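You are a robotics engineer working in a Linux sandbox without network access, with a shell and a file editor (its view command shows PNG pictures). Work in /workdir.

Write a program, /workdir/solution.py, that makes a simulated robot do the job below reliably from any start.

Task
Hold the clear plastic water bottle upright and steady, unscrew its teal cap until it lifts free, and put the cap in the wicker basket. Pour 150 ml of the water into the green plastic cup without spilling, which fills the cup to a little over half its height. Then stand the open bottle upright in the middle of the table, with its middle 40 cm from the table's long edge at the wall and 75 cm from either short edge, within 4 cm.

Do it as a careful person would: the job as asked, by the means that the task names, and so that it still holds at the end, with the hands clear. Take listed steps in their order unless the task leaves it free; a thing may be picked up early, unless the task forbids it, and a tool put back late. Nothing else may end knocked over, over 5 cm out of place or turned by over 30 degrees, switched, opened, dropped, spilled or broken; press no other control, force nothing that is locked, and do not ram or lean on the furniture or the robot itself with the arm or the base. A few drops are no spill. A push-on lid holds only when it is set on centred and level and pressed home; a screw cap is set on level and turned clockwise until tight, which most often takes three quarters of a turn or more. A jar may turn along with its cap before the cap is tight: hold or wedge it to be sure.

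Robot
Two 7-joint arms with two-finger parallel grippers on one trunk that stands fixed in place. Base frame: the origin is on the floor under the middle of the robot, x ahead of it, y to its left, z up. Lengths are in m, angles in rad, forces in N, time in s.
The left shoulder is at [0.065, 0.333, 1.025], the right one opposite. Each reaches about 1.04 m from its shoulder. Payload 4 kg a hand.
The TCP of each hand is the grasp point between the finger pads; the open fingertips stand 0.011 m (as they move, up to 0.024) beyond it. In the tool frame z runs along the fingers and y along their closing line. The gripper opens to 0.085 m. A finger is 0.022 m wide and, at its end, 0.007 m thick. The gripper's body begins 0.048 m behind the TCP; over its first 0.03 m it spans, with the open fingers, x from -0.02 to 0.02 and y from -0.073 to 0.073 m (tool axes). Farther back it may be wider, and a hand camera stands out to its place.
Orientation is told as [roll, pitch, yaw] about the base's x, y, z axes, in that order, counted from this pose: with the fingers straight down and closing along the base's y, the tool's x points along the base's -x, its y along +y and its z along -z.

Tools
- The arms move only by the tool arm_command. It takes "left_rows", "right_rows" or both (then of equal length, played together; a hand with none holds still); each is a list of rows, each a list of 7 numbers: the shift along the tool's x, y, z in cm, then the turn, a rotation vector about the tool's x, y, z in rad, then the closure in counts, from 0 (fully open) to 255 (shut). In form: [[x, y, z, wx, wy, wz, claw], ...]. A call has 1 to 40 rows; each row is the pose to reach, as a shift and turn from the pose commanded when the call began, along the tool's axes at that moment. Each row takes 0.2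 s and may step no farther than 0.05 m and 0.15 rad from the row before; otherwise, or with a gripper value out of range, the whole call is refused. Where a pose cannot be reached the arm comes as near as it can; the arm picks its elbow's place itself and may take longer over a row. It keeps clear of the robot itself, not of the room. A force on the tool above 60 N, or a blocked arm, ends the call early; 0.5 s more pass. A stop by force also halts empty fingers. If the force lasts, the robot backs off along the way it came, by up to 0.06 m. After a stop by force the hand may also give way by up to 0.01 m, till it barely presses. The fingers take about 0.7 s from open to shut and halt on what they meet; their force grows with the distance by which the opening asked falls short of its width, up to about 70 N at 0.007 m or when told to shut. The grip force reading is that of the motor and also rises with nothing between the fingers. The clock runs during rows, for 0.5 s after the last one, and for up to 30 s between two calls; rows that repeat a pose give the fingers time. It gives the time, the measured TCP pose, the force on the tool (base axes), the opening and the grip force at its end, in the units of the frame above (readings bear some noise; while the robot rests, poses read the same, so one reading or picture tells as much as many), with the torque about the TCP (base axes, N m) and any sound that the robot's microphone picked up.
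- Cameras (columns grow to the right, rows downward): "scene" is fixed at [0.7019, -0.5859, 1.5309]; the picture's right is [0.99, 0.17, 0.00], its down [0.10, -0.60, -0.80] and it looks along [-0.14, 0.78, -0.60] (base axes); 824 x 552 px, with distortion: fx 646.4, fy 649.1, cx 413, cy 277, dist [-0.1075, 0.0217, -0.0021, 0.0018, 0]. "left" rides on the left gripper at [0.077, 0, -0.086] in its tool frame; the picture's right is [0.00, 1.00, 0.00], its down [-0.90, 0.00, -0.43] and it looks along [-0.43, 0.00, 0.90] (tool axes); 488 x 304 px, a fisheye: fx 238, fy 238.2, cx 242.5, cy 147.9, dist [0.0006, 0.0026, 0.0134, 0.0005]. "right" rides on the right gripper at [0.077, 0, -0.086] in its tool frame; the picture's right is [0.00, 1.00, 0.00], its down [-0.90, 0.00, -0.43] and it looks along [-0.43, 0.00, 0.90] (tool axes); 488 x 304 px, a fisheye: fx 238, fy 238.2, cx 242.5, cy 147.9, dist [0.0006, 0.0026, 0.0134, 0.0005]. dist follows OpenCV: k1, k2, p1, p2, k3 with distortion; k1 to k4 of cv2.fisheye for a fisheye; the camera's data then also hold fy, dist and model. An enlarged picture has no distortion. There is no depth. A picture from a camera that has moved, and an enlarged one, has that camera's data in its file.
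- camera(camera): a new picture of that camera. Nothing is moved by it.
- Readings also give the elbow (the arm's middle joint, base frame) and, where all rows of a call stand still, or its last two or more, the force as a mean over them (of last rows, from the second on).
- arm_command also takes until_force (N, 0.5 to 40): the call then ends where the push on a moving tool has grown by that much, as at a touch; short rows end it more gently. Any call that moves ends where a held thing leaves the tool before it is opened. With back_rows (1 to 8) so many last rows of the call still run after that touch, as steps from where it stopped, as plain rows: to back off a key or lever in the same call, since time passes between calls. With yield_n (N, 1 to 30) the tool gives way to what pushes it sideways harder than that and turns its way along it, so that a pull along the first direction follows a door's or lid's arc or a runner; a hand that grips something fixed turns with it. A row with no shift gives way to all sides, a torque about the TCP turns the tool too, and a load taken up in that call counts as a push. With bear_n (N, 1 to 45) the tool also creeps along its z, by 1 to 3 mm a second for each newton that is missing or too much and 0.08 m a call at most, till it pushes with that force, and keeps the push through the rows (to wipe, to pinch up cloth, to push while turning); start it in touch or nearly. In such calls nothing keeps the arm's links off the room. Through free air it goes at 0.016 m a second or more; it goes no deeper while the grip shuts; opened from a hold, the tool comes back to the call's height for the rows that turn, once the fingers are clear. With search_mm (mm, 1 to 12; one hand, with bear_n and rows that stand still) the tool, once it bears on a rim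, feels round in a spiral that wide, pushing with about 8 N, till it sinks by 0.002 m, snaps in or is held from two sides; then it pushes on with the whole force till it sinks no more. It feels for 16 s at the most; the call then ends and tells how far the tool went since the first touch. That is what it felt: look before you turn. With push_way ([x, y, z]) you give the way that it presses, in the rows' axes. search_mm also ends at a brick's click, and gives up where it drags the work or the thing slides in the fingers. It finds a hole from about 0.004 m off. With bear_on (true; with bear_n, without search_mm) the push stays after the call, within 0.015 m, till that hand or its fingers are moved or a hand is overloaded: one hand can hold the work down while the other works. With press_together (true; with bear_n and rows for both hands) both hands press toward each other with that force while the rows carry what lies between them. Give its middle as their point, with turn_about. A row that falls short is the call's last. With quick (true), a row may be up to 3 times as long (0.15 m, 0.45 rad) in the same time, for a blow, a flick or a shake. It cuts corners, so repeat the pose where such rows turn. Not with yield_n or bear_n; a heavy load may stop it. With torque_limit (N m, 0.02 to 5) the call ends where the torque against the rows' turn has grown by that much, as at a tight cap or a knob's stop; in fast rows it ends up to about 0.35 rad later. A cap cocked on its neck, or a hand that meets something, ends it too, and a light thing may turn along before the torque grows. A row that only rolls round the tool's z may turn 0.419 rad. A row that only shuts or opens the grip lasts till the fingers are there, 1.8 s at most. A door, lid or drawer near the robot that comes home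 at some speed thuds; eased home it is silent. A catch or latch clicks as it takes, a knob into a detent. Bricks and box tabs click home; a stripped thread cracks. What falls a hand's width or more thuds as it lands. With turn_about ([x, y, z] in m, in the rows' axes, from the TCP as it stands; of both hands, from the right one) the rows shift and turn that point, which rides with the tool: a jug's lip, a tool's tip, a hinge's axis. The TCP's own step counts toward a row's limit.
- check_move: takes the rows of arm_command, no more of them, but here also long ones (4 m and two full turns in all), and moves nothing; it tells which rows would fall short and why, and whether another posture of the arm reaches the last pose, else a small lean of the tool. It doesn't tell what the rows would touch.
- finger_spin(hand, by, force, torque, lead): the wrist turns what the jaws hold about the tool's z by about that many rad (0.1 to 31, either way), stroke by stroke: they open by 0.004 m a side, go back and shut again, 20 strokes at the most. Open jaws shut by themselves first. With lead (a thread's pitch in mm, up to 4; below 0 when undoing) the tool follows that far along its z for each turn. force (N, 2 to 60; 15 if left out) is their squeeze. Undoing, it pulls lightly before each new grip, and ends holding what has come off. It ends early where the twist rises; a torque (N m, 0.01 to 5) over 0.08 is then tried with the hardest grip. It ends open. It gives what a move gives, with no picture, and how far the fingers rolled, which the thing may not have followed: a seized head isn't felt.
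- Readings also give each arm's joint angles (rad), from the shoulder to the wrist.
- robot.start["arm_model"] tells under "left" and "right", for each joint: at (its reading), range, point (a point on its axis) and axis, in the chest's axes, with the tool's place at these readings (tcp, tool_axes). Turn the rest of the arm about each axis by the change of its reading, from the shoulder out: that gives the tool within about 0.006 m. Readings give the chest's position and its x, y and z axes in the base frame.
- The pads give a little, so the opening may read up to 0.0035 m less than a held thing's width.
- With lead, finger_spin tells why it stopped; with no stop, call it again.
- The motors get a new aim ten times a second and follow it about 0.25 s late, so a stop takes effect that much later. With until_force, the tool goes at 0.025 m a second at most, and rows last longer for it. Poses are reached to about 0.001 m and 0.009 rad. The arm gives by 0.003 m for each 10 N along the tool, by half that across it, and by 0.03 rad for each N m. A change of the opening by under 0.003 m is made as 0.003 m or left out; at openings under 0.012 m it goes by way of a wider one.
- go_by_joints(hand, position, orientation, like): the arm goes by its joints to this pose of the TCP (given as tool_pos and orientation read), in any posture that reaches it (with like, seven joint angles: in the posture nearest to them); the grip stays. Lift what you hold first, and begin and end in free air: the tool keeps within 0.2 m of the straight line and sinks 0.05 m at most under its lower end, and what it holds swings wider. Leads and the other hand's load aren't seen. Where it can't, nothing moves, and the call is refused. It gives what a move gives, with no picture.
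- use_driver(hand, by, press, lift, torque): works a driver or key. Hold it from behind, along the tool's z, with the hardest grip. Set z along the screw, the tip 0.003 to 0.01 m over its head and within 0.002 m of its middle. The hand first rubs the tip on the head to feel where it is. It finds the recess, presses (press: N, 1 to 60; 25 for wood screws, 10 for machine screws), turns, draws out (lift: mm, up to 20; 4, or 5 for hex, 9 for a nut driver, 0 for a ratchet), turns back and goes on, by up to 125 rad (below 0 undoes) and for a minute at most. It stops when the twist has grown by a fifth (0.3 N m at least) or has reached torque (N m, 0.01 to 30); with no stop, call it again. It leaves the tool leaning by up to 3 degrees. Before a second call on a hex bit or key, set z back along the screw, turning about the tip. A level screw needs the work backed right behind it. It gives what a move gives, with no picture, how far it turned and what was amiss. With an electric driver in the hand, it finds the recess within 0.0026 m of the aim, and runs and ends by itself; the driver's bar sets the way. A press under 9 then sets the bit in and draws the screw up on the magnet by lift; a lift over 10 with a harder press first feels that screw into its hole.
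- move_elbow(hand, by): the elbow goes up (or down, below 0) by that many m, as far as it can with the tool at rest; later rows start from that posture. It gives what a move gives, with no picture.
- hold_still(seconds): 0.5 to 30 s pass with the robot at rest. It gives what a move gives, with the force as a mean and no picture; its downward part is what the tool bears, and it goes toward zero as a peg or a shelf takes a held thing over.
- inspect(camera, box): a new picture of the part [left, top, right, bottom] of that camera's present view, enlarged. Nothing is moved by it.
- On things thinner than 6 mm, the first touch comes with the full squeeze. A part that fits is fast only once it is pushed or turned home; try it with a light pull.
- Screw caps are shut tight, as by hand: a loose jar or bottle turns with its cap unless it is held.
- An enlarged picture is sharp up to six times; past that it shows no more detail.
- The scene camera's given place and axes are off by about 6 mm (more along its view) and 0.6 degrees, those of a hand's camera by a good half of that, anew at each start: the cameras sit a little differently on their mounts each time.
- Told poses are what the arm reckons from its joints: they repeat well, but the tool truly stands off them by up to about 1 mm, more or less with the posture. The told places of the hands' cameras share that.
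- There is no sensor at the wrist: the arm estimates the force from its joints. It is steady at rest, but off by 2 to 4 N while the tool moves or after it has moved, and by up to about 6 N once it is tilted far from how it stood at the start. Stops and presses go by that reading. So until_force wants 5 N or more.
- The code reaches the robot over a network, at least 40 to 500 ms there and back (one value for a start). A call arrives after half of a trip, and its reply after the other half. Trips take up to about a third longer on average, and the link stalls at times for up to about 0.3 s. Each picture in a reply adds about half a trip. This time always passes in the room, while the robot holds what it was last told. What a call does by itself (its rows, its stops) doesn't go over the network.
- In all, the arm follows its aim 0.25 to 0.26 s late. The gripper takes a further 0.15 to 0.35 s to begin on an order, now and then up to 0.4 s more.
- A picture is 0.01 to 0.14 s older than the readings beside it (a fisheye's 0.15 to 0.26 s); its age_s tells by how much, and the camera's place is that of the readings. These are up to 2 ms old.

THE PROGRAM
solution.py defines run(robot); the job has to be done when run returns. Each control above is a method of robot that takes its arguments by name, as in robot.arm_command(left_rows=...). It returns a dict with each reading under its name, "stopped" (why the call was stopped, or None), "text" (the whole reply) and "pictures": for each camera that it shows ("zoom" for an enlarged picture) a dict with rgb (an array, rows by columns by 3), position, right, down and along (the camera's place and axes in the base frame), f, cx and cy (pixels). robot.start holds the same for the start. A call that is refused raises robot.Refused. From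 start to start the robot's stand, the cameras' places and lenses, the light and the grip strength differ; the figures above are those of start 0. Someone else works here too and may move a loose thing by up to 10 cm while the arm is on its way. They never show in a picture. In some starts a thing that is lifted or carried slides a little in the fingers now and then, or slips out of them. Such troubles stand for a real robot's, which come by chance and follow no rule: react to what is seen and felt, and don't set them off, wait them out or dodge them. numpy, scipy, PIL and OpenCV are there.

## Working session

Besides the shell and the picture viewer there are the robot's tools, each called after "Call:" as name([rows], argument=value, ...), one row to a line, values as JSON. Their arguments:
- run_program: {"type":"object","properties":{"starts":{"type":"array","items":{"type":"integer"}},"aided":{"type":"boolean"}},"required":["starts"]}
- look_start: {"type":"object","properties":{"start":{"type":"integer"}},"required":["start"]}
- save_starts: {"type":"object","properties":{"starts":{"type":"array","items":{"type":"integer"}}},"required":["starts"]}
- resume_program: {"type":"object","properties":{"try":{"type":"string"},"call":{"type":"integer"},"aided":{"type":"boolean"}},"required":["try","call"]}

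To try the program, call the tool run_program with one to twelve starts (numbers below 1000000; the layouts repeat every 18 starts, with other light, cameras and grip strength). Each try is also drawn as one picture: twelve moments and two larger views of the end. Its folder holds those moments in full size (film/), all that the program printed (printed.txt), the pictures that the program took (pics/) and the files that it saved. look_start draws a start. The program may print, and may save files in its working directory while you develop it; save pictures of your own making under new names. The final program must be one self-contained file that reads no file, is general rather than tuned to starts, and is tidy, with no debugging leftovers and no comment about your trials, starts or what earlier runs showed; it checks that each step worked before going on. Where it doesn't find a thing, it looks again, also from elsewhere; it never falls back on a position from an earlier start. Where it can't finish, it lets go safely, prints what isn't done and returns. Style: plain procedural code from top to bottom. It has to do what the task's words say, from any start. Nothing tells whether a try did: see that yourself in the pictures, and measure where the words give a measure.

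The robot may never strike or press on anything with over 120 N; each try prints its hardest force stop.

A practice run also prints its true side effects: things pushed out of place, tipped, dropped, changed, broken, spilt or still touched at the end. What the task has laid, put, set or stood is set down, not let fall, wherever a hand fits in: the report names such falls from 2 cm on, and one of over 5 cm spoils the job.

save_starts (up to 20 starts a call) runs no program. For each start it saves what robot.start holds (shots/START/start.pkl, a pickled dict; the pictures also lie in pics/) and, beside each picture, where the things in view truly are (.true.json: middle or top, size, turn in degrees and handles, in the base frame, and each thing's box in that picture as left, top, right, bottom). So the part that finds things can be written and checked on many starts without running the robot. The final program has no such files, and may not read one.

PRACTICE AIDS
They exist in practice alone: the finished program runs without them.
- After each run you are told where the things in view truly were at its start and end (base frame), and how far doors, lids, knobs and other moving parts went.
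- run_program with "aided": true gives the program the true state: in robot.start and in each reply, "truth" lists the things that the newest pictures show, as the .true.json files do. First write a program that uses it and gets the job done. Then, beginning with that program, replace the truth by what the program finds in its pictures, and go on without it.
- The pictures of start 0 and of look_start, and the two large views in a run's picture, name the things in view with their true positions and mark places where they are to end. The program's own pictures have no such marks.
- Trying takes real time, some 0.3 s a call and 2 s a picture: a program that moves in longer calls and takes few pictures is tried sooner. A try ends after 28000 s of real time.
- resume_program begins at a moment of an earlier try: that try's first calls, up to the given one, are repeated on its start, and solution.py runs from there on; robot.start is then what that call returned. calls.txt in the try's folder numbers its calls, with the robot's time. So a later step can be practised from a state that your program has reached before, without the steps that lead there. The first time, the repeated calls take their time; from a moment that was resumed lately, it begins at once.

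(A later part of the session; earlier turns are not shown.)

```bash
cd /workdir; ls; ls runs | tail -20; wc -l src/*; cat src/build.sh; cat src/a_head.py
```

```text
__pycache__
dev
pics
runs
shots
solution.py
src
start0
025_start16
025_start18
025_start2
025_start4
025_start7
025_start9
026_start12
026_start13
026_start18
026_start2
027_start12
027_start13
027_start15
027_start18
028_start12
028_start15
028_start18
029_start2
030_start12
030_start18
   89 src/a_head.py
  226 src/b_see.py
    3 src/build.sh
  163 src/c_move.py
  375 src/d_steps.py
   54 src/z_debug.py
  910 total
cd /workdir/src
if [ "$1" = clean ]; then cat a_head.py b_see.py c_move.py d_steps.py > ../solution.py; else cat a_head.py b_see.py c_move.py d_steps.py z_debug.py > ../solution.py; fi
python3 -m py_compile ../solution.py && echo built
"""Open the water bottle, put its cap in the basket, pour 150 ml into the cup, stand the bottle mid-table.

The right hand holds the bottle from the side. The left hand surveys the table, unscrews the cap
and then watches the water line in the cup. Lengths are in m and places in the base frame; the
place of a standing thing is the middle of its foot.
"""
import warnings

import cv2
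import numpy as np
from scipy.ndimage import map_coordinates
from scipy.optimize import least_squares
from scipy.spatial.transform import Rotation

UP = np.array([0.0, 0.0, 1.0])
FINGERS_DOWN = np.diag([-1.0, 1.0, -1.0])
CAMERA_AT, CAMERA_PITCH = np.array([0.077, 0.0, -0.086]), 0.4457
SHOULDERS = {'left': np.array([0.065, 0.333, 1.025]), 'right': np.array([0.065, -0.333, 1.025])}
WRIST_TO_TCP = 0.31

TABLE_LENGTH, TABLE_DEPTH = 1.5, 0.8
BOTTLE_RADIUS, BANDS = 0.0335, ((0.072, 0.081), (0.117, 0.128))
RING_HEIGHT, RING_RADII, MOUTH_HEIGHT, MOUTH_RADIUS = 0.2165, (0.0125, 0.016), 0.233, 0.0125
CAP_TOP, CAP_RADIUS = 0.236, 0.016
CUP_HEIGHT, RIM_RADIUS, CUP_INNER_RADIUS, CUP_TAPER, CUP_DEPTH = 0.0995, 0.0361, 0.0352, 0.088, 0.0965
BASKET_HALF, BASKET_HEIGHT = np.array([0.17, 0.11]), 0.11

# Lowest and highest hue (degrees), saturation and value.
COLOURS = {'teal': ((168, 0.45, 30), (202, 2, 999)), 'green': ((75, 0.33, 4), (155, 2, 999)),
           'wood': ((22, 0.64, 35), (52, 2, 999)), 'wicker': ((18, 0.3, 12), (55, 0.64, 999)),
           'finger': ((-99, -1, -99), (999, 0.3, 55))}

GRIP_HEIGHT, BOTTLE_CLOSURE = 0.10, 68
WANTED_ML = 150

state = {}


class Stuck(Exception):
    """A step cannot be finished."""


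class Slipped(Stuck):
    """What a hand held has left its fingers."""


# ---------------------------------------------------------------- geometry

def unit(v):
    return v / np.linalg.norm(v, axis=-1, keepdims=True)


def heading(angle):
    """Level unit vectors at these angles from the base's x."""
    return np.stack([np.cos(angle), np.sin(angle), np.zeros_like(angle)], -1)


def turned(axis, angle):
    return Rotation.from_rotvec(axis * angle).as_matrix()


def frame(z, x):
    """Axes with this z, and their x as near to the given one as can be."""
    z = unit(np.array(z, float))
    x = unit(x - z * np.dot(x, z))
    return np.c_[x, np.cross(z, x), z]


def grid(*ranges):
    return np.stack(np.meshgrid(*ranges, indexing='ij'), -1).reshape(-1, len(ranges))


def apart(a, b):
    """Level distance."""
    return np.linalg.norm((a - b)[..., :2], axis=-1)


def tool_pose(hand):
    reading = state['reading']
    axes = Rotation.from_euler('xyz', reading[hand + '_orientation']).as_matrix() @ FINGERS_DOWN
    return np.array(reading[hand + '_tool_pos']), axes


def viewing_pose(eye, target, top):
    """Tool pose that puts its camera at eye, looking at target, with the picture's top towards top."""
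    axes = frame(target - eye, top) @ turned(np.array([0.0, 1.0, 0.0]), CAMERA_PITCH)
    return eye - axes @ CAMERA_AT, axes
```

```bash
cd /workdir; cat src/b_see.py
```

```text
# ---------------------------------------------------------------- finding things in pictures

def pixels(pic, points):
    v = (points - pic['position']) @ np.array([pic['right'], pic['down'], pic['along']]).T
    depth = np.maximum(v[..., 2], 1e-3)
    x, y = v[..., 0] / depth, v[..., 1] / depth
    if pic.get('model') == 'fisheye':
        r = np.hypot(x, y) + 1e-9
        angle = np.arctan(r)
        scale = angle * np.polyval([*pic['dist'][::-1], 1], angle ** 2) / r
        x, y = x * scale, y * scale
    elif pic.get('dist') is not None:
        k1, k2, p1, p2, k3 = pic['dist']
        r2 = np.minimum(x * x + y * y, 2.0)
        scale = np.polyval([k3, k2, k1, 1], r2)
        x, y = (x * scale + 2 * p1 * x * y + p2 * (r2 + 2 * x * x),
                y * scale + 2 * p2 * x * y + p1 * (r2 + 2 * y * y))
    return np.stack([pic['f'] * x + pic['cx'], pic.get('fy', pic['f']) * y + pic['cy']], -1)


def sample(pic, image, points):
    """The image's values where these points show; 0 outside the picture."""
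    uv = pixels(pic, points)
    return map_coordinates(image, [uv[..., 1], uv[..., 0]], order=1)


def smooth(pic, sigma=0.7):
    return cv2.GaussianBlur(pic['rgb'].astype(np.float32), (0, 0), sigma)


def colour(pic, name):
    """How much each pixel has the named colour, from 0 to 1."""
    hsv = cv2.cvtColor(smooth(pic), cv2.COLOR_RGB2HSV)
    low, high = np.array(COLOURS[name], np.float32)
    return np.clip((np.minimum(hsv - low, high - hsv) / np.float32([12, 0.12, 8])).min(2) + 0.5, 0, 1)


def tealness(pic):
    red, green, blue = cv2.split(smooth(pic))
    return ((green + blue) / 2 - red) / 250


def fit_edges(pic, image, points, normals, axes, steps, first_reach=5):
    """The shift along axes that lays the points on edges where the image falls off along their normals."""
    shift = np.zeros(3)
    for step, reach in zip(steps, (first_reach, 5, 5)):
        shifts = shift + step * grid(*[np.arange(-reach, reach + 1)] * len(axes)) @ axes
        at, across = points + shifts[:, None], normals * max(step, 0.0006)
        score = np.clip(sample(pic, image, at - across) - sample(pic, image, at + across), -0.5, 0.5).mean(1)
        shift = shifts[score.argmax()]
    return shift, score.max()


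def sight_axes(pic, point):
    """Two axes across the line of sight and a longer one along it, where a picture tells least."""
    return frame(point - pic['position'], np.array(pic['right'])).T * [[1], [1], [2.5]]


def mount_error(pic, hand):
    """How far a hand's camera sits off its told place (tool axes), from the edges of the open finger pads."""
    edges = [([-8, 42.5, 10.5], [8, 42.5, 10.5], [0, 0.7, -0.7]), ([-10.6, 42.7, -24], [-10.6, 42.7, 7], [0.7, 0.7, 0]),
             ([11, 43.8, -24], [11, 43.8, 9], [0, -1, 0]), ([11, 49.3, -24], [11, 49.3, -3], [0, 1, 0]),
             ([11, 45, -26.4], [11, 49, -26.4], [0, 0, -1]), ([-11, 42.5, -25.9], [-11, 44, -25.9], [0, 0, 1])]
    points = np.concatenate([np.linspace(a, b, 8) for a, b, _ in edges]) / 1000
    normals = np.repeat([n for _, _, n in edges], 8, 0)
    points, normals = (np.r_[v, v * [1, -1, 1]] for v in (points, normals))
    tcp, axes = tool_pose(hand)
    shift, score = fit_edges(pic, np.log(smooth(pic).max(2) + 10), tcp + points @ axes.T, normals @ axes.T,
                             axes.T * [[1], [1], [1.4]], (0.0018, 0.0006, 0.0002))
    return -axes.T @ shift if score > 0.3 else None


def find_table(pic):
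    """The middle of the table top, from its outline in a hand's picture and its known length."""
    mask = cv2.morphologyEx((colour(pic, 'wood') > 0.5).astype(np.uint8), cv2.MORPH_OPEN, np.ones((3, 3)))
    outlines = [c for c in cv2.findContours(mask, cv2.RETR_EXTERNAL, cv2.CHAIN_APPROX_NONE)[0]
                if cv2.contourArea(c) > 300]
    if not outlines:
        return None
    lens = np.array([[pic['f'], 0, pic['cx']], [0, pic['fy'], pic['cy']], [0, 0, 1]])
    xy = cv2.fisheye.undistortPoints(np.concatenate(outlines).astype(float), lens, np.array(pic['dist'], float))[:, 0]
    rays = np.c_[xy, np.ones(len(xy))] @ np.array([pic['right'], pic['down'], pic['along']])
    middle, sides, _ = cv2.minAreaRect((rays[:, :2] / -rays[:, 2:]).astype(np.float32))
    height = TABLE_LENGTH / max(sides)
    if abs(min(sides) * height - TABLE_DEPTH) > 0.04:
        return None
    return pic['position'] + height * np.array([*middle, -1])


def places(near, step):
    """Places on the table to try: round near, or all over it."""
    middle, half = (state['table'], (TABLE_DEPTH / 2, TABLE_LENGTH / 2)) if near is None else (near, (0.13, 0.13))
    return middle + grid(*[np.arange(-h, h, step) for h in half], [0.0])


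def find_round_thing(pic, name, parts, near, least):
    """Where an upright round thing stands. Each part is a weight and marks as (to the camera, aside, up)."""
    feet = places(near, 0.005)
    front = unit((pic['position'] - feet) * [1, 1, 0])
    axes = np.stack([front, np.cross(UP, front), np.broadcast_to(UP, front.shape)], 1)
    image = colour(pic, name)
    score = sum(weight * sample(pic, image, feet[:, None] + marks @ axes).mean(1) for weight, marks in parts)
    best = (score > score.max() - 0.03) & (apart(feet, feet[score.argmax()]) < 0.03)
    return feet[best].mean(0) if score.max() > least else None


def arc(radius, height, degrees, count):
    return radius * heading(np.radians(np.linspace(-degrees, degrees, count))) + height * UP


def find_cap(pic, near=None, height=CAP_TOP - 0.008):
    """The place under the cap, which is at this height over the table."""
    parts = [(1.0, arc(0.008, height, 144, 5)),
             (-1.0, np.r_[grid([0], [-0.026, 0.026], [height]), -arc(0.026, -height - 0.014, 70, 4),
                          arc(0.026, height - 0.018, 70, 4)])]
    return find_round_thing(pic, 'teal', parts, near, 0.85)


def find_bottle(pic, near=None):
    """The bottle by the two teal bands of its label; from afar or above, by its cap."""
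    low, high = np.mean(BANDS, 1)
    parts = [(0.5, arc(BOTTLE_RADIUS, low, 40, 5)), (0.5, arc(BOTTLE_RADIUS, high, 40, 5)),
             (-1.0, arc(BOTTLE_RADIUS, (low + high) / 2, 50, 5)), (-0.7, arc(BOTTLE_RADIUS, low - 0.02, 50, 3)),
             (-0.7, grid([0], [-0.043, 0.043], [low, high]))]
    foot = find_round_thing(pic, 'teal', parts, near, 0.6)
    if foot is None and state['capped'] and pic['position'][2] > state['table'][2] + 2 * CAP_TOP:
        return find_cap(pic, near)
    return foot


def find_cup(pic, near=None):
    parts = [(0.5, arc(0.03, CUP_HEIGHT, 150, 6)), (0.5, np.r_[arc(0.025, 0.01, 70, 3), arc(0.028, 0.05, 80, 3)]),
             (-1.0, np.r_[-arc(0.045, -CUP_HEIGHT, 90, 5), arc(0.041, 0, 70, 3), arc(0.043, 0.05, 90, 2)])]
    return find_round_thing(pic, 'green', parts, near, 0.6)


def find_basket(pic, near=None):
    """The basket's place and the angle of its long side. Parts out of view, or behind fingers or cap, don't count."""
    wicker = cv2.morphologyEx(colour(pic, 'wicker'), cv2.MORPH_CLOSE, np.ones((3, 3)))
    shown = 1 - cv2.dilate(np.maximum(colour(pic, 'finger'), colour(pic, 'teal')), None)
    image = cv2.blur((2 * wicker - 1) * shown, (3, 3))
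    cells = state['table'] + 0.01 * grid(np.arange(-60, 61), np.arange(-90, 91), [0]).reshape(121, 181, 3)
    rim, floor = (sample(pic, image, cells + height * UP) for height in (BASKET_HEIGHT, 0.01))
    offsets = 0.01 * grid(np.arange(-22, 23), np.arange(-22, 23), [0]).reshape(45, 45, 3)
    possible = (abs(cells - state['table'])[..., :2] < [TABLE_DEPTH / 2 - 0.05, TABLE_LENGTH / 2 - 0.05]).all(-1)
    if near is not None:
        possible &= apart(cells, near) < 0.15
    best = (0.3, None)
    for angle in np.radians(np.arange(-90, 90, 5)):
        beyond = (abs(offsets @ turned(UP, angle))[..., :2] - BASKET_HALF).max(-1)
        top, foot, around = (np.float32(m / m.sum()) for m in (beyond < 0, beyond < -0.035, abs(beyond - 0.025) < 0.015))
        parts = ((rim, top), (np.minimum(floor, 0), foot), (-np.maximum(rim, 0) / 4, around))
        score = possible * sum(cv2.filter2D(layer, -1, shape) for layer, shape in parts)
        if score.max() > best[0]:
            best = score.max(), np.r_[cells[np.unravel_index(score.argmax(), score.shape)], angle]
    return best[1]


def fit_label(pic, foot):
    """The upright bottle's foot, exactly, from a close view of the label's bands."""
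    facing = frame(UP, pic['position'] - foot)
    points, normals = [], []
    for low, high in BANDS:
        ends = arc(BOTTLE_RADIUS, 0, np.degrees(np.arccos(BOTTLE_RADIUS / apart(pic['position'], foot))), 2)
        points += [arc(BOTTLE_RADIUS, low, 65, 9), arc(BOTTLE_RADIUS, high, 65, 9)]
        normals += [np.tile(-UP, (9, 1)), np.tile(UP, (9, 1))]
        points += [ends + height * UP for height in np.linspace(low + 0.002, high - 0.002, 4)]
        normals += [unit(ends)] * 4
    points.append(-arc(BOTTLE_RADIUS, -BANDS[1][1], 65, 9))
    normals.append(np.tile(UP, (9, 1)))
    shift, score = fit_edges(pic, tealness(pic), foot + np.concatenate(points) @ facing.T,
                             np.concatenate(normals) @ facing.T, sight_axes(pic, foot + 0.1 * UP),
                             (0.003, 0.001, 0.0003))
    return foot + shift, score


def fit_cap(pic, top):
    """The middle of the cap's bright top face, seen from above."""
    rim = arc(CAP_RADIUS, 0, 175, 36)
    shift, score = fit_edges(pic, tealness(pic), top + rim, unit(rim), sight_axes(pic, top), (0.003, 0.001, 0.0003))
    return top + shift, score


def fit_rim(pic, rim):
    """The middle of the cup's rim, from its bright crest; the crest's size gives the distance."""
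    image, out = smooth(pic)[..., 1], heading(np.linspace(0, 2 * np.pi, 120, endpoint=False))
    design = np.c_[out[:, :2], np.ones(len(out))]
    for reach in (0.009, 0.005, 0.003, 0.003):
        offsets = np.arange(-reach, reach, 0.0001)
        values = sample(pic, image, rim + out[:, None] * (RIM_RADIUS + offsets)[:, None])
        crest = np.minimum(values[:, 10:-10] - values[:, :-20], values[:, 10:-10] - values[:, 20:])
        found = offsets[10:-10][crest.argmax(1)]
        fit = least_squares(lambda x: design @ x - found, np.zeros(3), loss='cauchy', f_scale=0.0004)
        dx, dy, wider = fit.x
        rim = pic['position'] + (rim + [dx, dy, 0] - pic['position']) * RIM_RADIUS / (RIM_RADIUS + wider)
    return rim, np.mean(abs(fit.fun) < 0.0005)


def fit_ring(pic):
    """The place of the bottle's neck ring in the right hand's axes; it lies in the plane between the pads."""
    tcp, axes = tool_pose('right')
    out = np.tile(np.roll(arc(1, 0, 172, 24), 1, axis=1), (2, 1))
    points = state['ring'] + out * np.repeat(RING_RADII, 24)[:, None]
    shift, score = fit_edges(pic, tealness(pic), tcp + points @ axes.T, out * np.repeat([-1, 1], 24)[:, None] @ axes.T,
                             axes.T[[0, 2]], (0.002, 0.0007, 0.0003), first_reach=22)
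    return state['ring'] + axes.T @ shift, score


def water_in_cup(pic, rim):
    """Millilitres in the cup, from where the far wall's green gives way to the water's grey; 0 if none shows."""
    red, green, blue = cv2.split(smooth(pic, 1.0))
    image = np.clip((green - red) / (red + green + blue + 10), 0, 0.22)
    far_side = arc(1, 0, 65, 27) @ frame(UP, rim - pic['position']).T
    depths = np.arange(0.015, CUP_DEPTH, 0.0002)[:, None, None]
    wall = rim + (CUP_INNER_RADIUS - CUP_TAPER * depths) * far_side - depths * UP
    sight = pic['position'] - wall
    shown = apart(wall + sight * depths / sight[..., 2:], rim) < CUP_INNER_RADIUS - 0.0015
    profile = np.array([np.median(row[ok]) for row, ok in zip(sample(pic, image, wall), shown) if ok.sum() > 8])
    step = np.convolve(profile, np.repeat([-1, 1], 8) / 8, 'valid')
    if step.max() < 0.05:
        return 0.0
    depth = depths[step.argmax() + 8].item() - 0.0001
    top, bottom = CUP_INNER_RADIUS - CUP_TAPER * depth, CUP_INNER_RADIUS - CUP_TAPER * CUP_DEPTH
    return 1e6 * np.pi / 3 * (CUP_DEPTH - depth) * (top * top + top * bottom + bottom * bottom)
```

```bash
cd /workdir; cat src/c_move.py; cat src/z_debug.py
```

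```text
# ---------------------------------------------------------------- moving and looking

def reading(hand, name):
    return state['reading'][hand + '_' + name]


def play(robot, hand, rows, **options):
    """Runs rows of shift (m) and turn in the tool's axes. Tells whether a force or torque ended them."""
    rows = [[*(100 * np.array(row[:3], float)).tolist(), *map(float, row[3:]), state['claw'][hand]] for row in rows]
    state['reading'] = robot.arm_command(**{hand + '_rows': rows}, **options)
    stopped = state['reading']['stopped']
    if stopped and 'left the tool' in stopped:
        raise Slipped(f'the {hand} hand lost its hold')
    if stopped and not options:
        raise Stuck(f'the {hand} arm was {stopped}')
    return bool(stopped)


def follow(robot, hand, poses, **options):
    for first in range(0, len(poses), 40):
        tcp, axes = tool_pose(hand)
        rows = [[*axes.T @ (p - tcp), *Rotation.from_matrix(axes.T @ a).as_rotvec()] for p, a in poses[first:first + 40]]
        if play(robot, hand, rows, **options):
            return True
    return False


def line(start, end, step, turn, ease=True):
    """Poses from start to end, at most step and turn apart."""
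    rotation = Rotation.from_matrix(end[1] @ start[1].T).as_rotvec()
    length = max(np.linalg.norm(end[0] - start[0]) / step, np.linalg.norm(rotation) / turn, 0.1)
    shares = np.linspace(0, 1, int(np.ceil(length * (1.5 if ease else 1))) + 1)[1:]
    shares = shares ** 2 * (3 - 2 * shares) if ease else shares
    return [(start[0] + s * (end[0] - start[0]), turned(rotation, s) @ start[1]) for s in shares]


def move(robot, hand, position, axes=None, step=0.04, turn=0.13, within=0.01):
    start = tool_pose(hand)
    follow(robot, hand, line(start, (position, start[1] if axes is None else axes), step, turn))
    if np.linalg.norm(tool_pose(hand)[0] - position) > within:
        raise Stuck(f'the {hand} hand cannot reach {np.round(position, 2)}')


def rise(robot, hand, height, **options):
    """Straight up, till the TCP is at least this high over the table."""
    tcp = tool_pose(hand)[0]
    if tcp[2] < state['table'][2] + height - 0.002:
        move(robot, hand, np.r_[tcp[:2], state['table'][2] + height], **options)


def feel_down(robot, hand, way, force):
    """Lowers the hand by this much at most, and tells whether it touched something."""
    tcp, axes = tool_pose(hand)
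    return follow(robot, hand, line((tcp, axes), (tcp - way * UP, axes), 0.003, 1, ease=False), until_force=force)


def roll(robot, hand, angle):
    for _ in range(2):
        play(robot, hand, [[0, 0, 0, 0, 0, a] for a in np.linspace(0, angle / 2, 6)[1:]])


def grip(robot, hand, claw):
    """Sets the closure and gives the grip force. Letting go on purpose is no slip."""
    state['claw'][hand] = int(claw)
    state['reading'] = robot.arm_command(**{hand + '_rows': [[0, 0, 0, 0, 0, 0, int(claw)]] * 2})
    return reading(hand, 'gripper_force')


def wait(robot, seconds):
    state['reading'] = robot.hold_still(seconds=seconds)


def change_posture(robot, hand, position, axes, like):
    with warnings.catch_warnings():
        warnings.simplefilter('ignore')
        orientation = Rotation.from_matrix(axes @ FINGERS_DOWN).as_euler('xyz')
    state['reading'] = robot.go_by_joints(hand=hand, position=np.array(position, float).tolist(),
                                          orientation=orientation.tolist(), like=like)
    if state['reading']['stopped']:
        error = Slipped if 'left the tool' in state['reading']['stopped'] else Stuck
        raise error(f"the {hand} arm was {state['reading']['stopped']}")


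def corrected(pic, camera):
    if camera not in state['mount']:
        return pic
    return dict(pic, position=np.array(pic['position']) + tool_pose(camera)[1] @ state['mount'][camera])


def look(robot, camera):
    return corrected(robot.camera(camera=camera)['pictures'][camera], camera)


def zoom(robot, camera, pic, point, half):
    """An enlarged picture of what lies within half of this point, as pic shows it."""
    size = np.array(pic['rgb'].shape[1::-1])
    reach = min(half * pic['f'] / np.linalg.norm(point - pic['position']), size[1] / 2)
    middle = np.clip(pixels(pic, point), reach, size - reach)
    reply = robot.inspect(camera=camera, box=[int(v) for v in (*middle - reach, *middle + reach)])
    return corrected(reply['pictures']['zoom'], camera)


def survey_view(robot, aside=0.0):
    """Takes the left hand up to where its camera overlooks the table, and gives the picture."""
    if 'table' in state:
        rise(robot, 'left', 0.33, within=0.1)
    eye = np.array([0.40, 0.2 + aside, 1.44])
    change_posture(robot, 'left', *viewing_pose(eye, eye + [0.32, -aside / 2, -0.65], np.array([1.0, 0, 1])),
                   like=[0.5, -0.3, -0.1, 1.6, 0.3, 1.2, -0.6])
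    return look(robot, 'left')


def search(robot, name, find, pic, near=None):
    """Finds a thing in this picture; failing that, in new ones from other places."""
    found = find(pic, near)
    for aside in (0.0, 0.12, -0.12):
        if found is None:
            found = find(survey_view(robot, aside))
        if found is None and aside == 0:
            found = find(look(robot, 'scene'))
    if found is None:
        raise Stuck(f'the {name} is nowhere to be seen')
    return found


# ---------------------------------------------------------------- where there is room

def in_basket(points):
    """Places in the basket's own axes."""
    return (points - state['basket'][:3]) @ turned(UP, state['basket'][3])


def room_for_hand(feet, along):
    """The gap to cup and basket of the right hand that holds the bottle at these feet, its fingers along."""
    room = np.inf
    for back, radius in ((0.0, 0.058), (0.04, 0.073), (0.1, 0.073), (0.16, 0.073), (0.24, 0.055), (0.32, 0.055)):
        points = feet - back * along
        beyond = abs(in_basket(points)[..., :2]) - BASKET_HALF
        to_basket = np.linalg.norm(np.maximum(beyond, 0), axis=-1) + np.minimum(beyond.max(-1), 0)
        room = np.minimum(room, np.minimum(to_basket, apart(points, state['cup']) - RIM_RADIUS) - radius)
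    return room


def right_reaches(feet, along):
    wrist = apart(feet - WRIST_TO_TCP * along, SHOULDERS['right'])
    return (wrist > 0.275) & (wrist < 0.69)


def left_reaches(points):
    """Whether the left hand gets there with its fingers straight down."""
    return np.linalg.norm(points + WRIST_TO_TCP * UP - SHOULDERS['left'], axis=-1) < 0.693


def best_hold(feet, cost):
    """Of these places for the bottle, the best one, and the way that the right fingers point there."""
    yaws = np.radians(np.arange(-40, 71, 5))
    feet, along = feet[:, None], heading(yaws)
    total = cost[:, None] + 0.03 * abs(yaws - 0.3) - 3 * np.minimum(room_for_hand(feet, along), 0.03)
    total += ~(right_reaches(feet, along) & right_reaches(feet - 0.12 * along, along))
    place, yaw = np.unravel_index(total.argmin(), total.shape)
    return feet[place, 0], along[yaw]




# ---- debug harness (not part of the program)
import pickle as _pk, time as _time
np.set_printoptions(precision=4, suppress=True, linewidth=200)
_T = {}
_print = print
_LOG = open('log.txt', 'w')
def _log(*a):
    _print(*a, file=_LOG, flush=True)
_N = [0]
def _truth(r):
    for t in r.get('truth', []) or []:
        if t['name'] in ('water bottle', 'plastic cup', 'wicker basket') or (t['name'] == 'bottle cap' and abs(t['size'][0] - 0.033) < 0.002 and abs(t['size'][2] - 0.016) < 0.002):
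            old = _T.get(t['name'])
            if old and t['name'] in ('plastic cup', 'wicker basket') and np.linalg.norm(np.subtract(old['centre'], t['centre'])) > 0.003:
                _log('   !!MOVED', t['name'], old['centre'], t['centre'], t['yaw']); print('!!MOVED', t['name'], _N[0])
            _T[t['name']] = t
def _tr():
    if 'water bottle' not in _T: return ''
    b = _T['water bottle']; p, R = tool_pose('right')
    return f" B={b['centre']} tilt={b['tilt']} yaw={b['yaw']} inR={np.round(1000 * R.T @ (np.array(b['centre']) - p))} cap={_T.get('bottle cap', {}).get('centre')}"
class _Robot:
    def __init__(s, r): s.r = r; s.start = r.start; s.Refused = r.Refused
    def __getattr__(s, n):
        def call(**k):
            r = getattr(s.r, n)(**k); _truth(r); _N[0] += 1
            heard = [l for l in r['text'].split('\n') if l.startswith('heard')]
            if n in ('arm_command', 'go_by_joints', 'hold_still'):
                h = 'left' if 'left_rows' in k or k.get('hand') == 'left' else 'right'
                state['reading'] = r
                _log(f"  #{_N[0]} {r['time_s']} {n[:3]} {h[0]} n={len(k.get(h + '_rows', []))} p={r[h + '_tool_pos']} c={state['claw'][h]} w={r[h + '_gripper_width']} g={r[h + '_gripper_force']} F={r.get(h + '_mean force', r[h + '_ft_force'])} Mz={r[h + '_moment'][2]} q={np.round(r[h + '_joint angles'], 1).tolist()}{_tr()}", heard or '', (r['stopped'] or '')[:75])
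            return r
        return call
def _wrap(name, save=False):
    f = globals()[name]
    def g(*a, **k):
        t = _time.process_time()
        if not save: _log(f'>> {name}')
        out = f(*a, **k)
        if save:
            _log(f'  #{_N[0]} {name} -> {out} cpu={_time.process_time() - t:.2f}')
            _pk.dump({'args': a, 'kw': k, 'out': out, 'state': {x: y for x, y in state.items() if x != 'reading'}, 'reading': {x: y for x, y in state['reading'].items() if x not in ('pictures', 'arm_model')}, 'truth': dict(_T)}, open(f'd_{_N[0]:03d}_{name}.pkl', 'wb'))
        return out
    g.__name__ = name
    globals()[name] = g
for _n in ('mount_error', 'find_table', 'find_bottle', 'find_cap', 'find_cup', 'find_basket', 'fit_label', 'fit_cap', 'fit_rim', 'fit_ring', 'water_in_cup'): _wrap(_n, True)
for _n in ('survey', 'take_bottle', 'approach_bottle', 'carry_bottle', 'set_bottle_down', 'sight_cap', 'twist_cap_off', 'stow_cap', 'line_up_with_cup', 'stand_upright', 'pour', 'pour_most', 'top_up', 'stand_bottle_in_the_middle', 'pick_up_cap'):
    if _n in globals(): _wrap(_n)
_run = run
def run(robot):
    _T.clear(); _N[0] = 0; _truth(robot.start)
    _run(_Robot(robot))
    print('END', {k: v for k, v in state.items() if k in ('poured', 'table', 'bottle', 'cup')})
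```

```bash
cd /workdir; cat src/d_steps.py
```

```text
# ---------------------------------------------------------------- the table and what is on it

def survey(robot):
    """Checks the hands' cameras against their fingers, then finds the table, bottle, cup and basket."""
    for hand in ('left', 'right'):
        if reading(hand, 'gripper_width') < 0.083:
            grip(robot, hand, 0)
        error = mount_error(look(robot, hand), hand)
        if error is None:
            roll(robot, hand, -0.8)
            error = mount_error(look(robot, hand), hand)
        state['mount'][hand] = np.zeros(3) if error is None else error
    for aside in (0.0, -0.12, 0.12):
        pic = survey_view(robot, aside)
        table = find_table(pic)
        if table is not None:
            break
    else:
        raise Stuck('the edges of the table are nowhere to be seen')
    state['table'] = table
    for name, find in (('bottle', find_bottle), ('cup', find_cup), ('basket', find_basket)):
        state[name] = search(robot, name, find, pic)
    change_posture(robot, 'right', [0.49, 0.0, table[2] + 0.37], frame(heading(0.2), UP),
                   like=[0.6, 0.4, -0.4, 2.4, -0.6, -1.4, 0.3])


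# ---------------------------------------------------------------- holding and carrying the bottle

def holds_bottle():
    return reading('right', 'gripper_force') > 3 and reading('right', 'gripper_width') > 0.055


def squeeze_bottle(robot):
    """Closes on the thin bottle firmly, but short of crushing it; in one go, since small changes overshoot."""
    grip(robot, 'right', BOTTLE_CLOSURE)
    if not holds_bottle():
        raise Slipped('the right hand closed on nothing')
    state['ring'] = np.array([RING_HEIGHT - GRIP_HEIGHT, 0, 0])


def centre_on_bottle(robot):
    """Puts the open right hand exactly round the bottle that stands between its fingers, if it does."""
    tcp, axes = tool_pose('right')
    foot, score = fit_label(look(robot, 'right'), np.r_[tcp[:2], state['table'][2]])
    if score < 0.03 or abs(foot[2] - state['table'][2]) > 0.008:
        return False
    state['bottle'] = np.r_[foot[:2], state['table'][2]]
    move(robot, 'right', state['bottle'] + GRIP_HEIGHT * UP, frame(axes[:, 2] * [1, 1, 0], UP), step=0.01)
    return True


def approach_bottle(robot):
    """Brings the open right hand round the bottle, looking on the way. Gives up if the bottle has moved."""
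    foot, along = best_hold(state['bottle'][None], np.zeros(1))
    axes = frame(along, UP)
    rise(robot, 'right', 0.32, within=0.05)
    move(robot, 'right', foot - 0.12 * along + 0.32 * UP, axes, within=0.04)
    for back, height in ((0.12, 0.17), (0.07, GRIP_HEIGHT)):
        move(robot, 'right', foot - back * along + height * UP, axes, within=0.04)
        pic = look(robot, 'right')
        state['bottle'] = search(robot, 'bottle', find_bottle, pic, foot)
        seen, score = fit_label(pic, state['bottle'])
        if apart(state['bottle'], foot) > 0.03 or score < 0.025:
            return False
        foot = state['bottle'] = seen
    state['table'][2] = foot[2]
    move(robot, 'right', foot - 0.06 * along + GRIP_HEIGHT * UP, step=0.015)
    move(robot, 'right', foot + GRIP_HEIGHT * UP, step=0.015)
    return True


def take_bottle(robot):
    """Grips the standing bottle anew with the right hand, which may be round it already."""
    grip(robot, 'right', 0)
    near = apart(tool_pose('right')[0], state['bottle']) < 0.02
    for _ in range(5):
        if (near or approach_bottle(robot)) and centre_on_bottle(robot):
            return squeeze_bottle(robot)
        near = False
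    raise Stuck('the right hand did not get round the bottle')


def carry_bottle(robot, foot, along):
    """Carries the bottle upright to over this place: just clear of the table, or over cup and basket."""
    start, end = tool_pose('right'), (foot + GRIP_HEIGHT * UP, frame(along, UP))
    free = all(room_for_hand(p, a[:, 2]) > 0.01 for p, a in line(start, end, 0.02, 0.1))
    lift = 0.02 if free else BASKET_HEIGHT + 0.035
    rise(robot, 'right', GRIP_HEIGHT + lift, step=0.02, within=0.03)
    move(robot, 'right', end[0] + lift * UP, end[1], step=0.025, turn=0.08, within=0.03)
    if not holds_bottle():
        raise Slipped('the bottle has left the right hand')


def set_bottle_down(robot):
    tcp = tool_pose('right')[0]
    foot = np.r_[tcp[:2], state['table'][2]]
    if tcp[2] > foot[2] + GRIP_HEIGHT + 0.05:
        move(robot, 'right', foot + (GRIP_HEIGHT + 0.045) * UP, step=0.02)
    if not feel_down(robot, 'right', tool_pose('right')[0][2] - foot[2] - GRIP_HEIGHT + 0.02, 5):
        raise Stuck('the bottle did not meet the table')
    state['bottle'] = foot


# ---------------------------------------------------------------- the cap

def holds_cap():
    return state['claw']['left'] == 255 and 0.012 < reading('left', 'gripper_width') < 0.04


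def left_hand_over_table(robot):
    """Readies the left hand, fingers down, with its wrist in the middle of its travel."""
    rise(robot, 'left', 0.33, within=0.1)
    change_posture(robot, 'left', [0.45, 0.25, state['table'][2] + 0.42], frame(-UP, heading(0.0)),
                   like=[0.6, 0.3, 0.45, 1.1, -0.15, 1.8, -0.25])


def bring_bottle_in_reach(robot):
    """Stands the bottle, in the right hand, where the left hand can come down on its cap."""
    if not holds_bottle():
        take_bottle(robot)
    if left_reaches(state['bottle'] + (CAP_TOP + 0.06) * UP):
        return
    feet = places(None, 0.01)
    feet = feet[left_reaches(feet + (CAP_TOP + 0.068) * UP) & (feet[:, 0] > state['table'][0] - TABLE_DEPTH / 2 + 0.11)]
    carry_bottle(robot, *best_hold(feet, apart(feet, state['bottle'])))
    set_bottle_down(robot)
    take_bottle(robot)


def sight_cap(robot):
    """The top of the cap, seen from above from two opposite sides; the wrist is then wound up for the turn."""
    top = state['bottle'] + CAP_TOP * UP
    left_hand_over_table(robot)
    move(robot, 'left', top + 0.06 * UP, within=0.02)
    seen = []
    for turn in (0, np.pi):
        if turn:
            roll(robot, 'left', turn)
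        pic = zoom(robot, 'left', look(robot, 'left'), top, 0.04)
        middle, score = fit_cap(pic, top)
        if score < 0.12:
            return None
        sight = middle - pic['position']
        seen.append(middle + sight * (top[2] - middle[2]) / sight[2])
    return np.mean(seen, 0) if apart(*seen) < 0.015 else None


def twist_cap_off(robot, top, press):
    """Grips the cap and gives it most of a turn. Tells whether it then lifts free."""
    axes = frame(-UP, tool_pose('left')[1][:, 0])
    grip(robot, 'left', 100)
    move(robot, 'left', top + 0.03 * UP, axes, step=0.01)
    move(robot, 'left', top + 0.01 * UP, axes, step=0.005)
    grip(robot, 'left', 255)
    if not holds_cap():
        return False
    play(robot, 'left', [[0, 0, press, 0, 0, 0]] * 2)
    slack = reading('left', 'moment')[2]
    play(robot, 'left', [[0, 0, 0, 0, 0, -a] for a in np.linspace(0.04, 0.56, 14)])
    if abs(reading('left', 'moment')[2] - slack) > 0.42:
        return False
    play(robot, 'left', [[0, 0, -press, 0, 0, 0]])
    for _ in range(2):
        play(robot, 'left', [[0, 0, -0.004 * a / (2 * np.pi), 0, 0, -a] for a in np.linspace(0.2, 2.6, 13)])
    if not play(robot, 'left', [[0, 0, -z, 0, 0, 0] for z in np.linspace(0.002, 0.014, 7)], until_force=9):
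        return holds_cap()
    return False


def unscrew_cap(robot):
    """Takes the cap off while the right hand holds the bottle. Pressing down helps to keep the bottle from turning."""
    for press in (0.003, 0.005, 0.005, 0.007):
        bring_bottle_in_reach(robot)
        top = sight_cap(robot)
        if top is not None and twist_cap_off(robot, top, press):
            state['capped'] = False
            rise(robot, 'left', CAP_TOP + 0.06, step=0.015, within=0.03)
            return roll(robot, 'left', 2.6)
        grip(robot, 'left', 0)
        rise(robot, 'left', CAP_TOP + 0.06, within=0.03)
        take_bottle(robot)
    raise Stuck('the cap does not come off')


def come_over_basket(robot):
    """Brings the left hand down to just over the basket's rim, looking on the way. Gives up if the basket has moved."""
    for height in (0.29, 0.17):
        foot, lengthwise = state['basket'][:3], heading(state['basket'][3])
        move(robot, 'left', foot - 0.04 * lengthwise + height * UP, frame(-UP, lengthwise), within=0.03)
        state['basket'] = search(robot, 'basket', find_basket, look(robot, 'left'), foot)
        if apart(state['basket'][:3], foot) > 0.025 or apart(tool_pose('left')[0], foot) > 0.08:
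            return False
    return True


def lay_cap_in_basket(robot):
    """Sets the held cap down on the basket's floor."""
    for _ in range(4):
        rise(robot, 'left', 0.29, within=0.03)
        if come_over_basket(robot):
            break
    else:
        raise Stuck('the basket does not stay in place')
    move(robot, 'left', np.r_[tool_pose('left')[0][:2], state['table'][2] + 0.06], step=0.02)
    if not feel_down(robot, 'left', 0.05, 6):
        raise Stuck("the cap did not meet the basket's floor")
    grip(robot, 'left', 110)
    rise(robot, 'left', 0.18, within=0.03)
    grip(robot, 'left', 0)


def stow_cap(robot):
    lay_cap_in_basket(robot)
    cap = find_cap(look(robot, 'left'), state['basket'][:3], 0.018)
    if cap is None or (abs(in_basket(cap)[:2]) > BASKET_HALF).any():
        raise Stuck('the cap is not in the basket')


# ---------------------------------------------------------------- pouring

def pouring_way():
    """The way that the right fingers point while pouring; the bottle's mouth tips to their left."""
    yaws = np.radians(np.arange(-40, 71, 5))
    along = heading(yaws)
    feet = state['cup'] - 0.125 * np.cross(UP, along)
    cost = abs(yaws - 0.25) + 9 * ~(right_reaches(feet, along) & right_reaches(feet - 0.03 * along, along))
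    return along[(cost + 9 * (room_for_hand(feet, along) < 0.005)).argmin()]


def watch_cup(robot, along):
    """Sets the left camera opposite the bottle, looking down into the cup. Gives its picture."""
    toward = turned(UP, np.radians(105)) @ along
    target = state['cup'] + 0.08 * UP
    eye = target + 0.32 * (np.cos(np.radians(59)) * toward + np.sin(np.radians(59)) * UP)
    position, axes = viewing_pose(eye, target, turned(UP, np.radians(-70)) @ toward)
    move(robot, 'left', position + 0.08 * toward + 0.06 * UP, axes, within=0.06)
    move(robot, 'left', position, axes, within=0.04)
    return look(robot, 'left')


def left_hand_aside(robot):
    rise(robot, 'left', 0.3, within=0.1)
    move(robot, 'left', np.array([0.45, 0.33, state['table'][2] + 0.42]), frame(-UP, heading(0.0)), within=0.1)


def beside_cup(along, tilt):
    """The right hand's pose, high beside the cup, with the bottle tipped towards it by this many degrees."""
    return (state['cup'] - 0.125 * np.cross(UP, along) + 0.17 * UP, turned(-along, np.radians(tilt)) @ frame(along, UP))


def pouring_pose(along, tilt):
    """The right hand's pose with the bottle's lip over the cup's middle, and shoulder and foot clear."""
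    angle, ahead = np.radians(tilt), np.cross(UP, along)
    axes = turned(-along, angle) @ frame(along, UP)
    over = max(0.015, 0.015 + 0.045 / np.tan(angle), 0.07 + MOUTH_HEIGHT * np.cos(angle) - CUP_HEIGHT)
    lip = state['cup'] + 0.005 * ahead + (CUP_HEIGHT + over) * UP
    mouth = lip + MOUTH_RADIUS * (np.sin(angle) * UP - np.cos(angle) * ahead)
    return mouth - axes @ (state['ring'] + [MOUTH_HEIGHT - RING_HEIGHT, 0, 0]), axes


def tip(robot, along, tilts):
    follow(robot, 'right', [pouring_pose(along, tilt) for tilt in tilts])


def stand_upright(robot, along):
    move(robot, 'right', *beside_cup(along, 62), step=0.012, turn=0.04, within=0.03)
    move(robot, 'right', *beside_cup(along, 0), turn=0.07, within=0.03)


def inspect_cup(robot, pic):
    """Millilitres in the cup, or None if it has moved. Also notes how the bottle now sits in the fingers."""
    rim = state['cup'] + CUP_HEIGHT * UP
    close = zoom(robot, 'left', pic, rim + 0.002 * UP, 0.06)
    seen, fit = fit_rim(close, rim)
    if fit < 0.4 or apart(seen, rim) > 0.008:
        return None
    ring, score = fit_ring(close)
    if score > 0.06 and np.linalg.norm(ring - state['ring']) > 0.003:
        state['ring'] = ring
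    return water_in_cup(close, seen)


def line_up_with_cup(robot):
    """Brings the tipped bottle over the cup. Gives the way of the fingers and the left camera's picture."""
    for _ in range(4):
        left_hand_aside(robot)
        along, cup = pouring_way(), state['cup']
        carry_bottle(robot, beside_cup(along, 0)[0] - 0.17 * UP, along)
        pic = watch_cup(robot, along)
        state['cup'] = search(robot, 'cup', find_cup, pic, cup)
        if apart(state['cup'], cup) > 0.025:
            continue
        rim, fit = fit_rim(zoom(robot, 'left', pic, state['cup'] + 0.1 * UP, 0.07), state['cup'] + CUP_HEIGHT * UP)
        if fit < 0.4:
            continue
        state['cup'] = np.r_[rim[:2], state['table'][2]]
        move(robot, 'right', *beside_cup(along, 0), step=0.02, within=0.02)
        move(robot, 'right', *beside_cup(along, 62), turn=0.07)
        move(robot, 'right', *pouring_pose(along, 70), step=0.012, turn=0.04)
        if inspect_cup(robot, pic) is not None:
            return along, pic
        stand_upright(robot, along)
    raise Stuck('the bottle cannot be lined up with the cup')


def pour_most(robot, along, pic):
    """Tips the bottle for a thin, steady stream till the cup is nearly filled to the mark. Gives the last tilt."""
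    tip(robot, along, np.linspace(70, 75, 5))
    tilt, before, then = 75, None, state['reading']['time_s']
    while tilt < 110:
        volume = inspect_cup(robot, pic)
        if volume is None:
            break
        period = max(state['reading']['time_s'] - then, 1)
        flow = 0 if before is None else min(max(volume - before, 0) / period, 30 if before else 12)
        if volume + flow * (0.6 + period) > WANTED_ML - 5:
            break
        before, then = volume, state['reading']['time_s']
        wanted = np.clip((WANTED_ML - volume) / 4, 6, 14)
        tilt += np.clip(0.08 * (wanted - flow) + 0.03 * flow * period, -1.5, 1.0)
        tip(robot, along, [tilt])
    return tilt


def top_up(robot, along, pic, tilt):
    """Lets the water settle and adds short dashes till the amount is right. Gives the amount, if the cup stayed."""
    for dashes_left in range(6, -1, -1):
        tip(robot, along, [tilt - 3, tilt - 6, tilt - 7])
        wait(robot, 3)
        volume = inspect_cup(robot, pic)
        if volume is None or volume > WANTED_ML - 4 or tilt > 110 or not dashes_left:
            break
        tilt += min(WANTED_ML - volume, 30) / 30
        tip(robot, along, [*np.linspace(tilt - 7, tilt, 7)[1:], *[tilt] * 3])
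    tip(robot, along, np.linspace(tilt - 7, 70, 10))
    wait(robot, 2)
    return volume


def pour(robot):
    for _ in range(3):
        if not holds_bottle():
            take_bottle(robot)
        along, pic = line_up_with_cup(robot)
        volume = top_up(robot, along, pic, pour_most(robot, along, pic))
        stand_upright(robot, along)
        if volume is not None:
            state['poured'] = volume
            return left_hand_aside(robot)
    raise Stuck('the cup does not stay in view')


# ---------------------------------------------------------------- the whole job

def stand_bottle_in_the_middle(robot):
    feet = state['table'] + grid(*[np.arange(-0.02, 0.021, 0.01)] * 2, [0.0])
    feet = feet[apart(feet, state['table']) < 0.023]
    foot, along = best_hold(feet, apart(feet, state['table']))
    carry_bottle(robot, foot, along)
    set_bottle_down(robot)
    grip(robot, 'right', 0)
    move(robot, 'right', tool_pose('right')[0] - 0.12 * along, step=0.02, within=0.05)
    pic = look(robot, 'right')
    state['bottle'] = search(robot, 'bottle', find_bottle, pic, foot)
    rise(robot, 'right', 0.3, within=0.1)


def run(robot):
    state.clear()
    state.update(reading=robot.start, claw={'left': 0, 'right': 0}, mount={}, capped=True)
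    try:
        for step in (survey, unscrew_cap, stow_cap, pour, stand_bottle_in_the_middle):
            step(robot)
    except (Stuck, robot.Refused) as why:
        print('Not done:', step.__name__, why)
```

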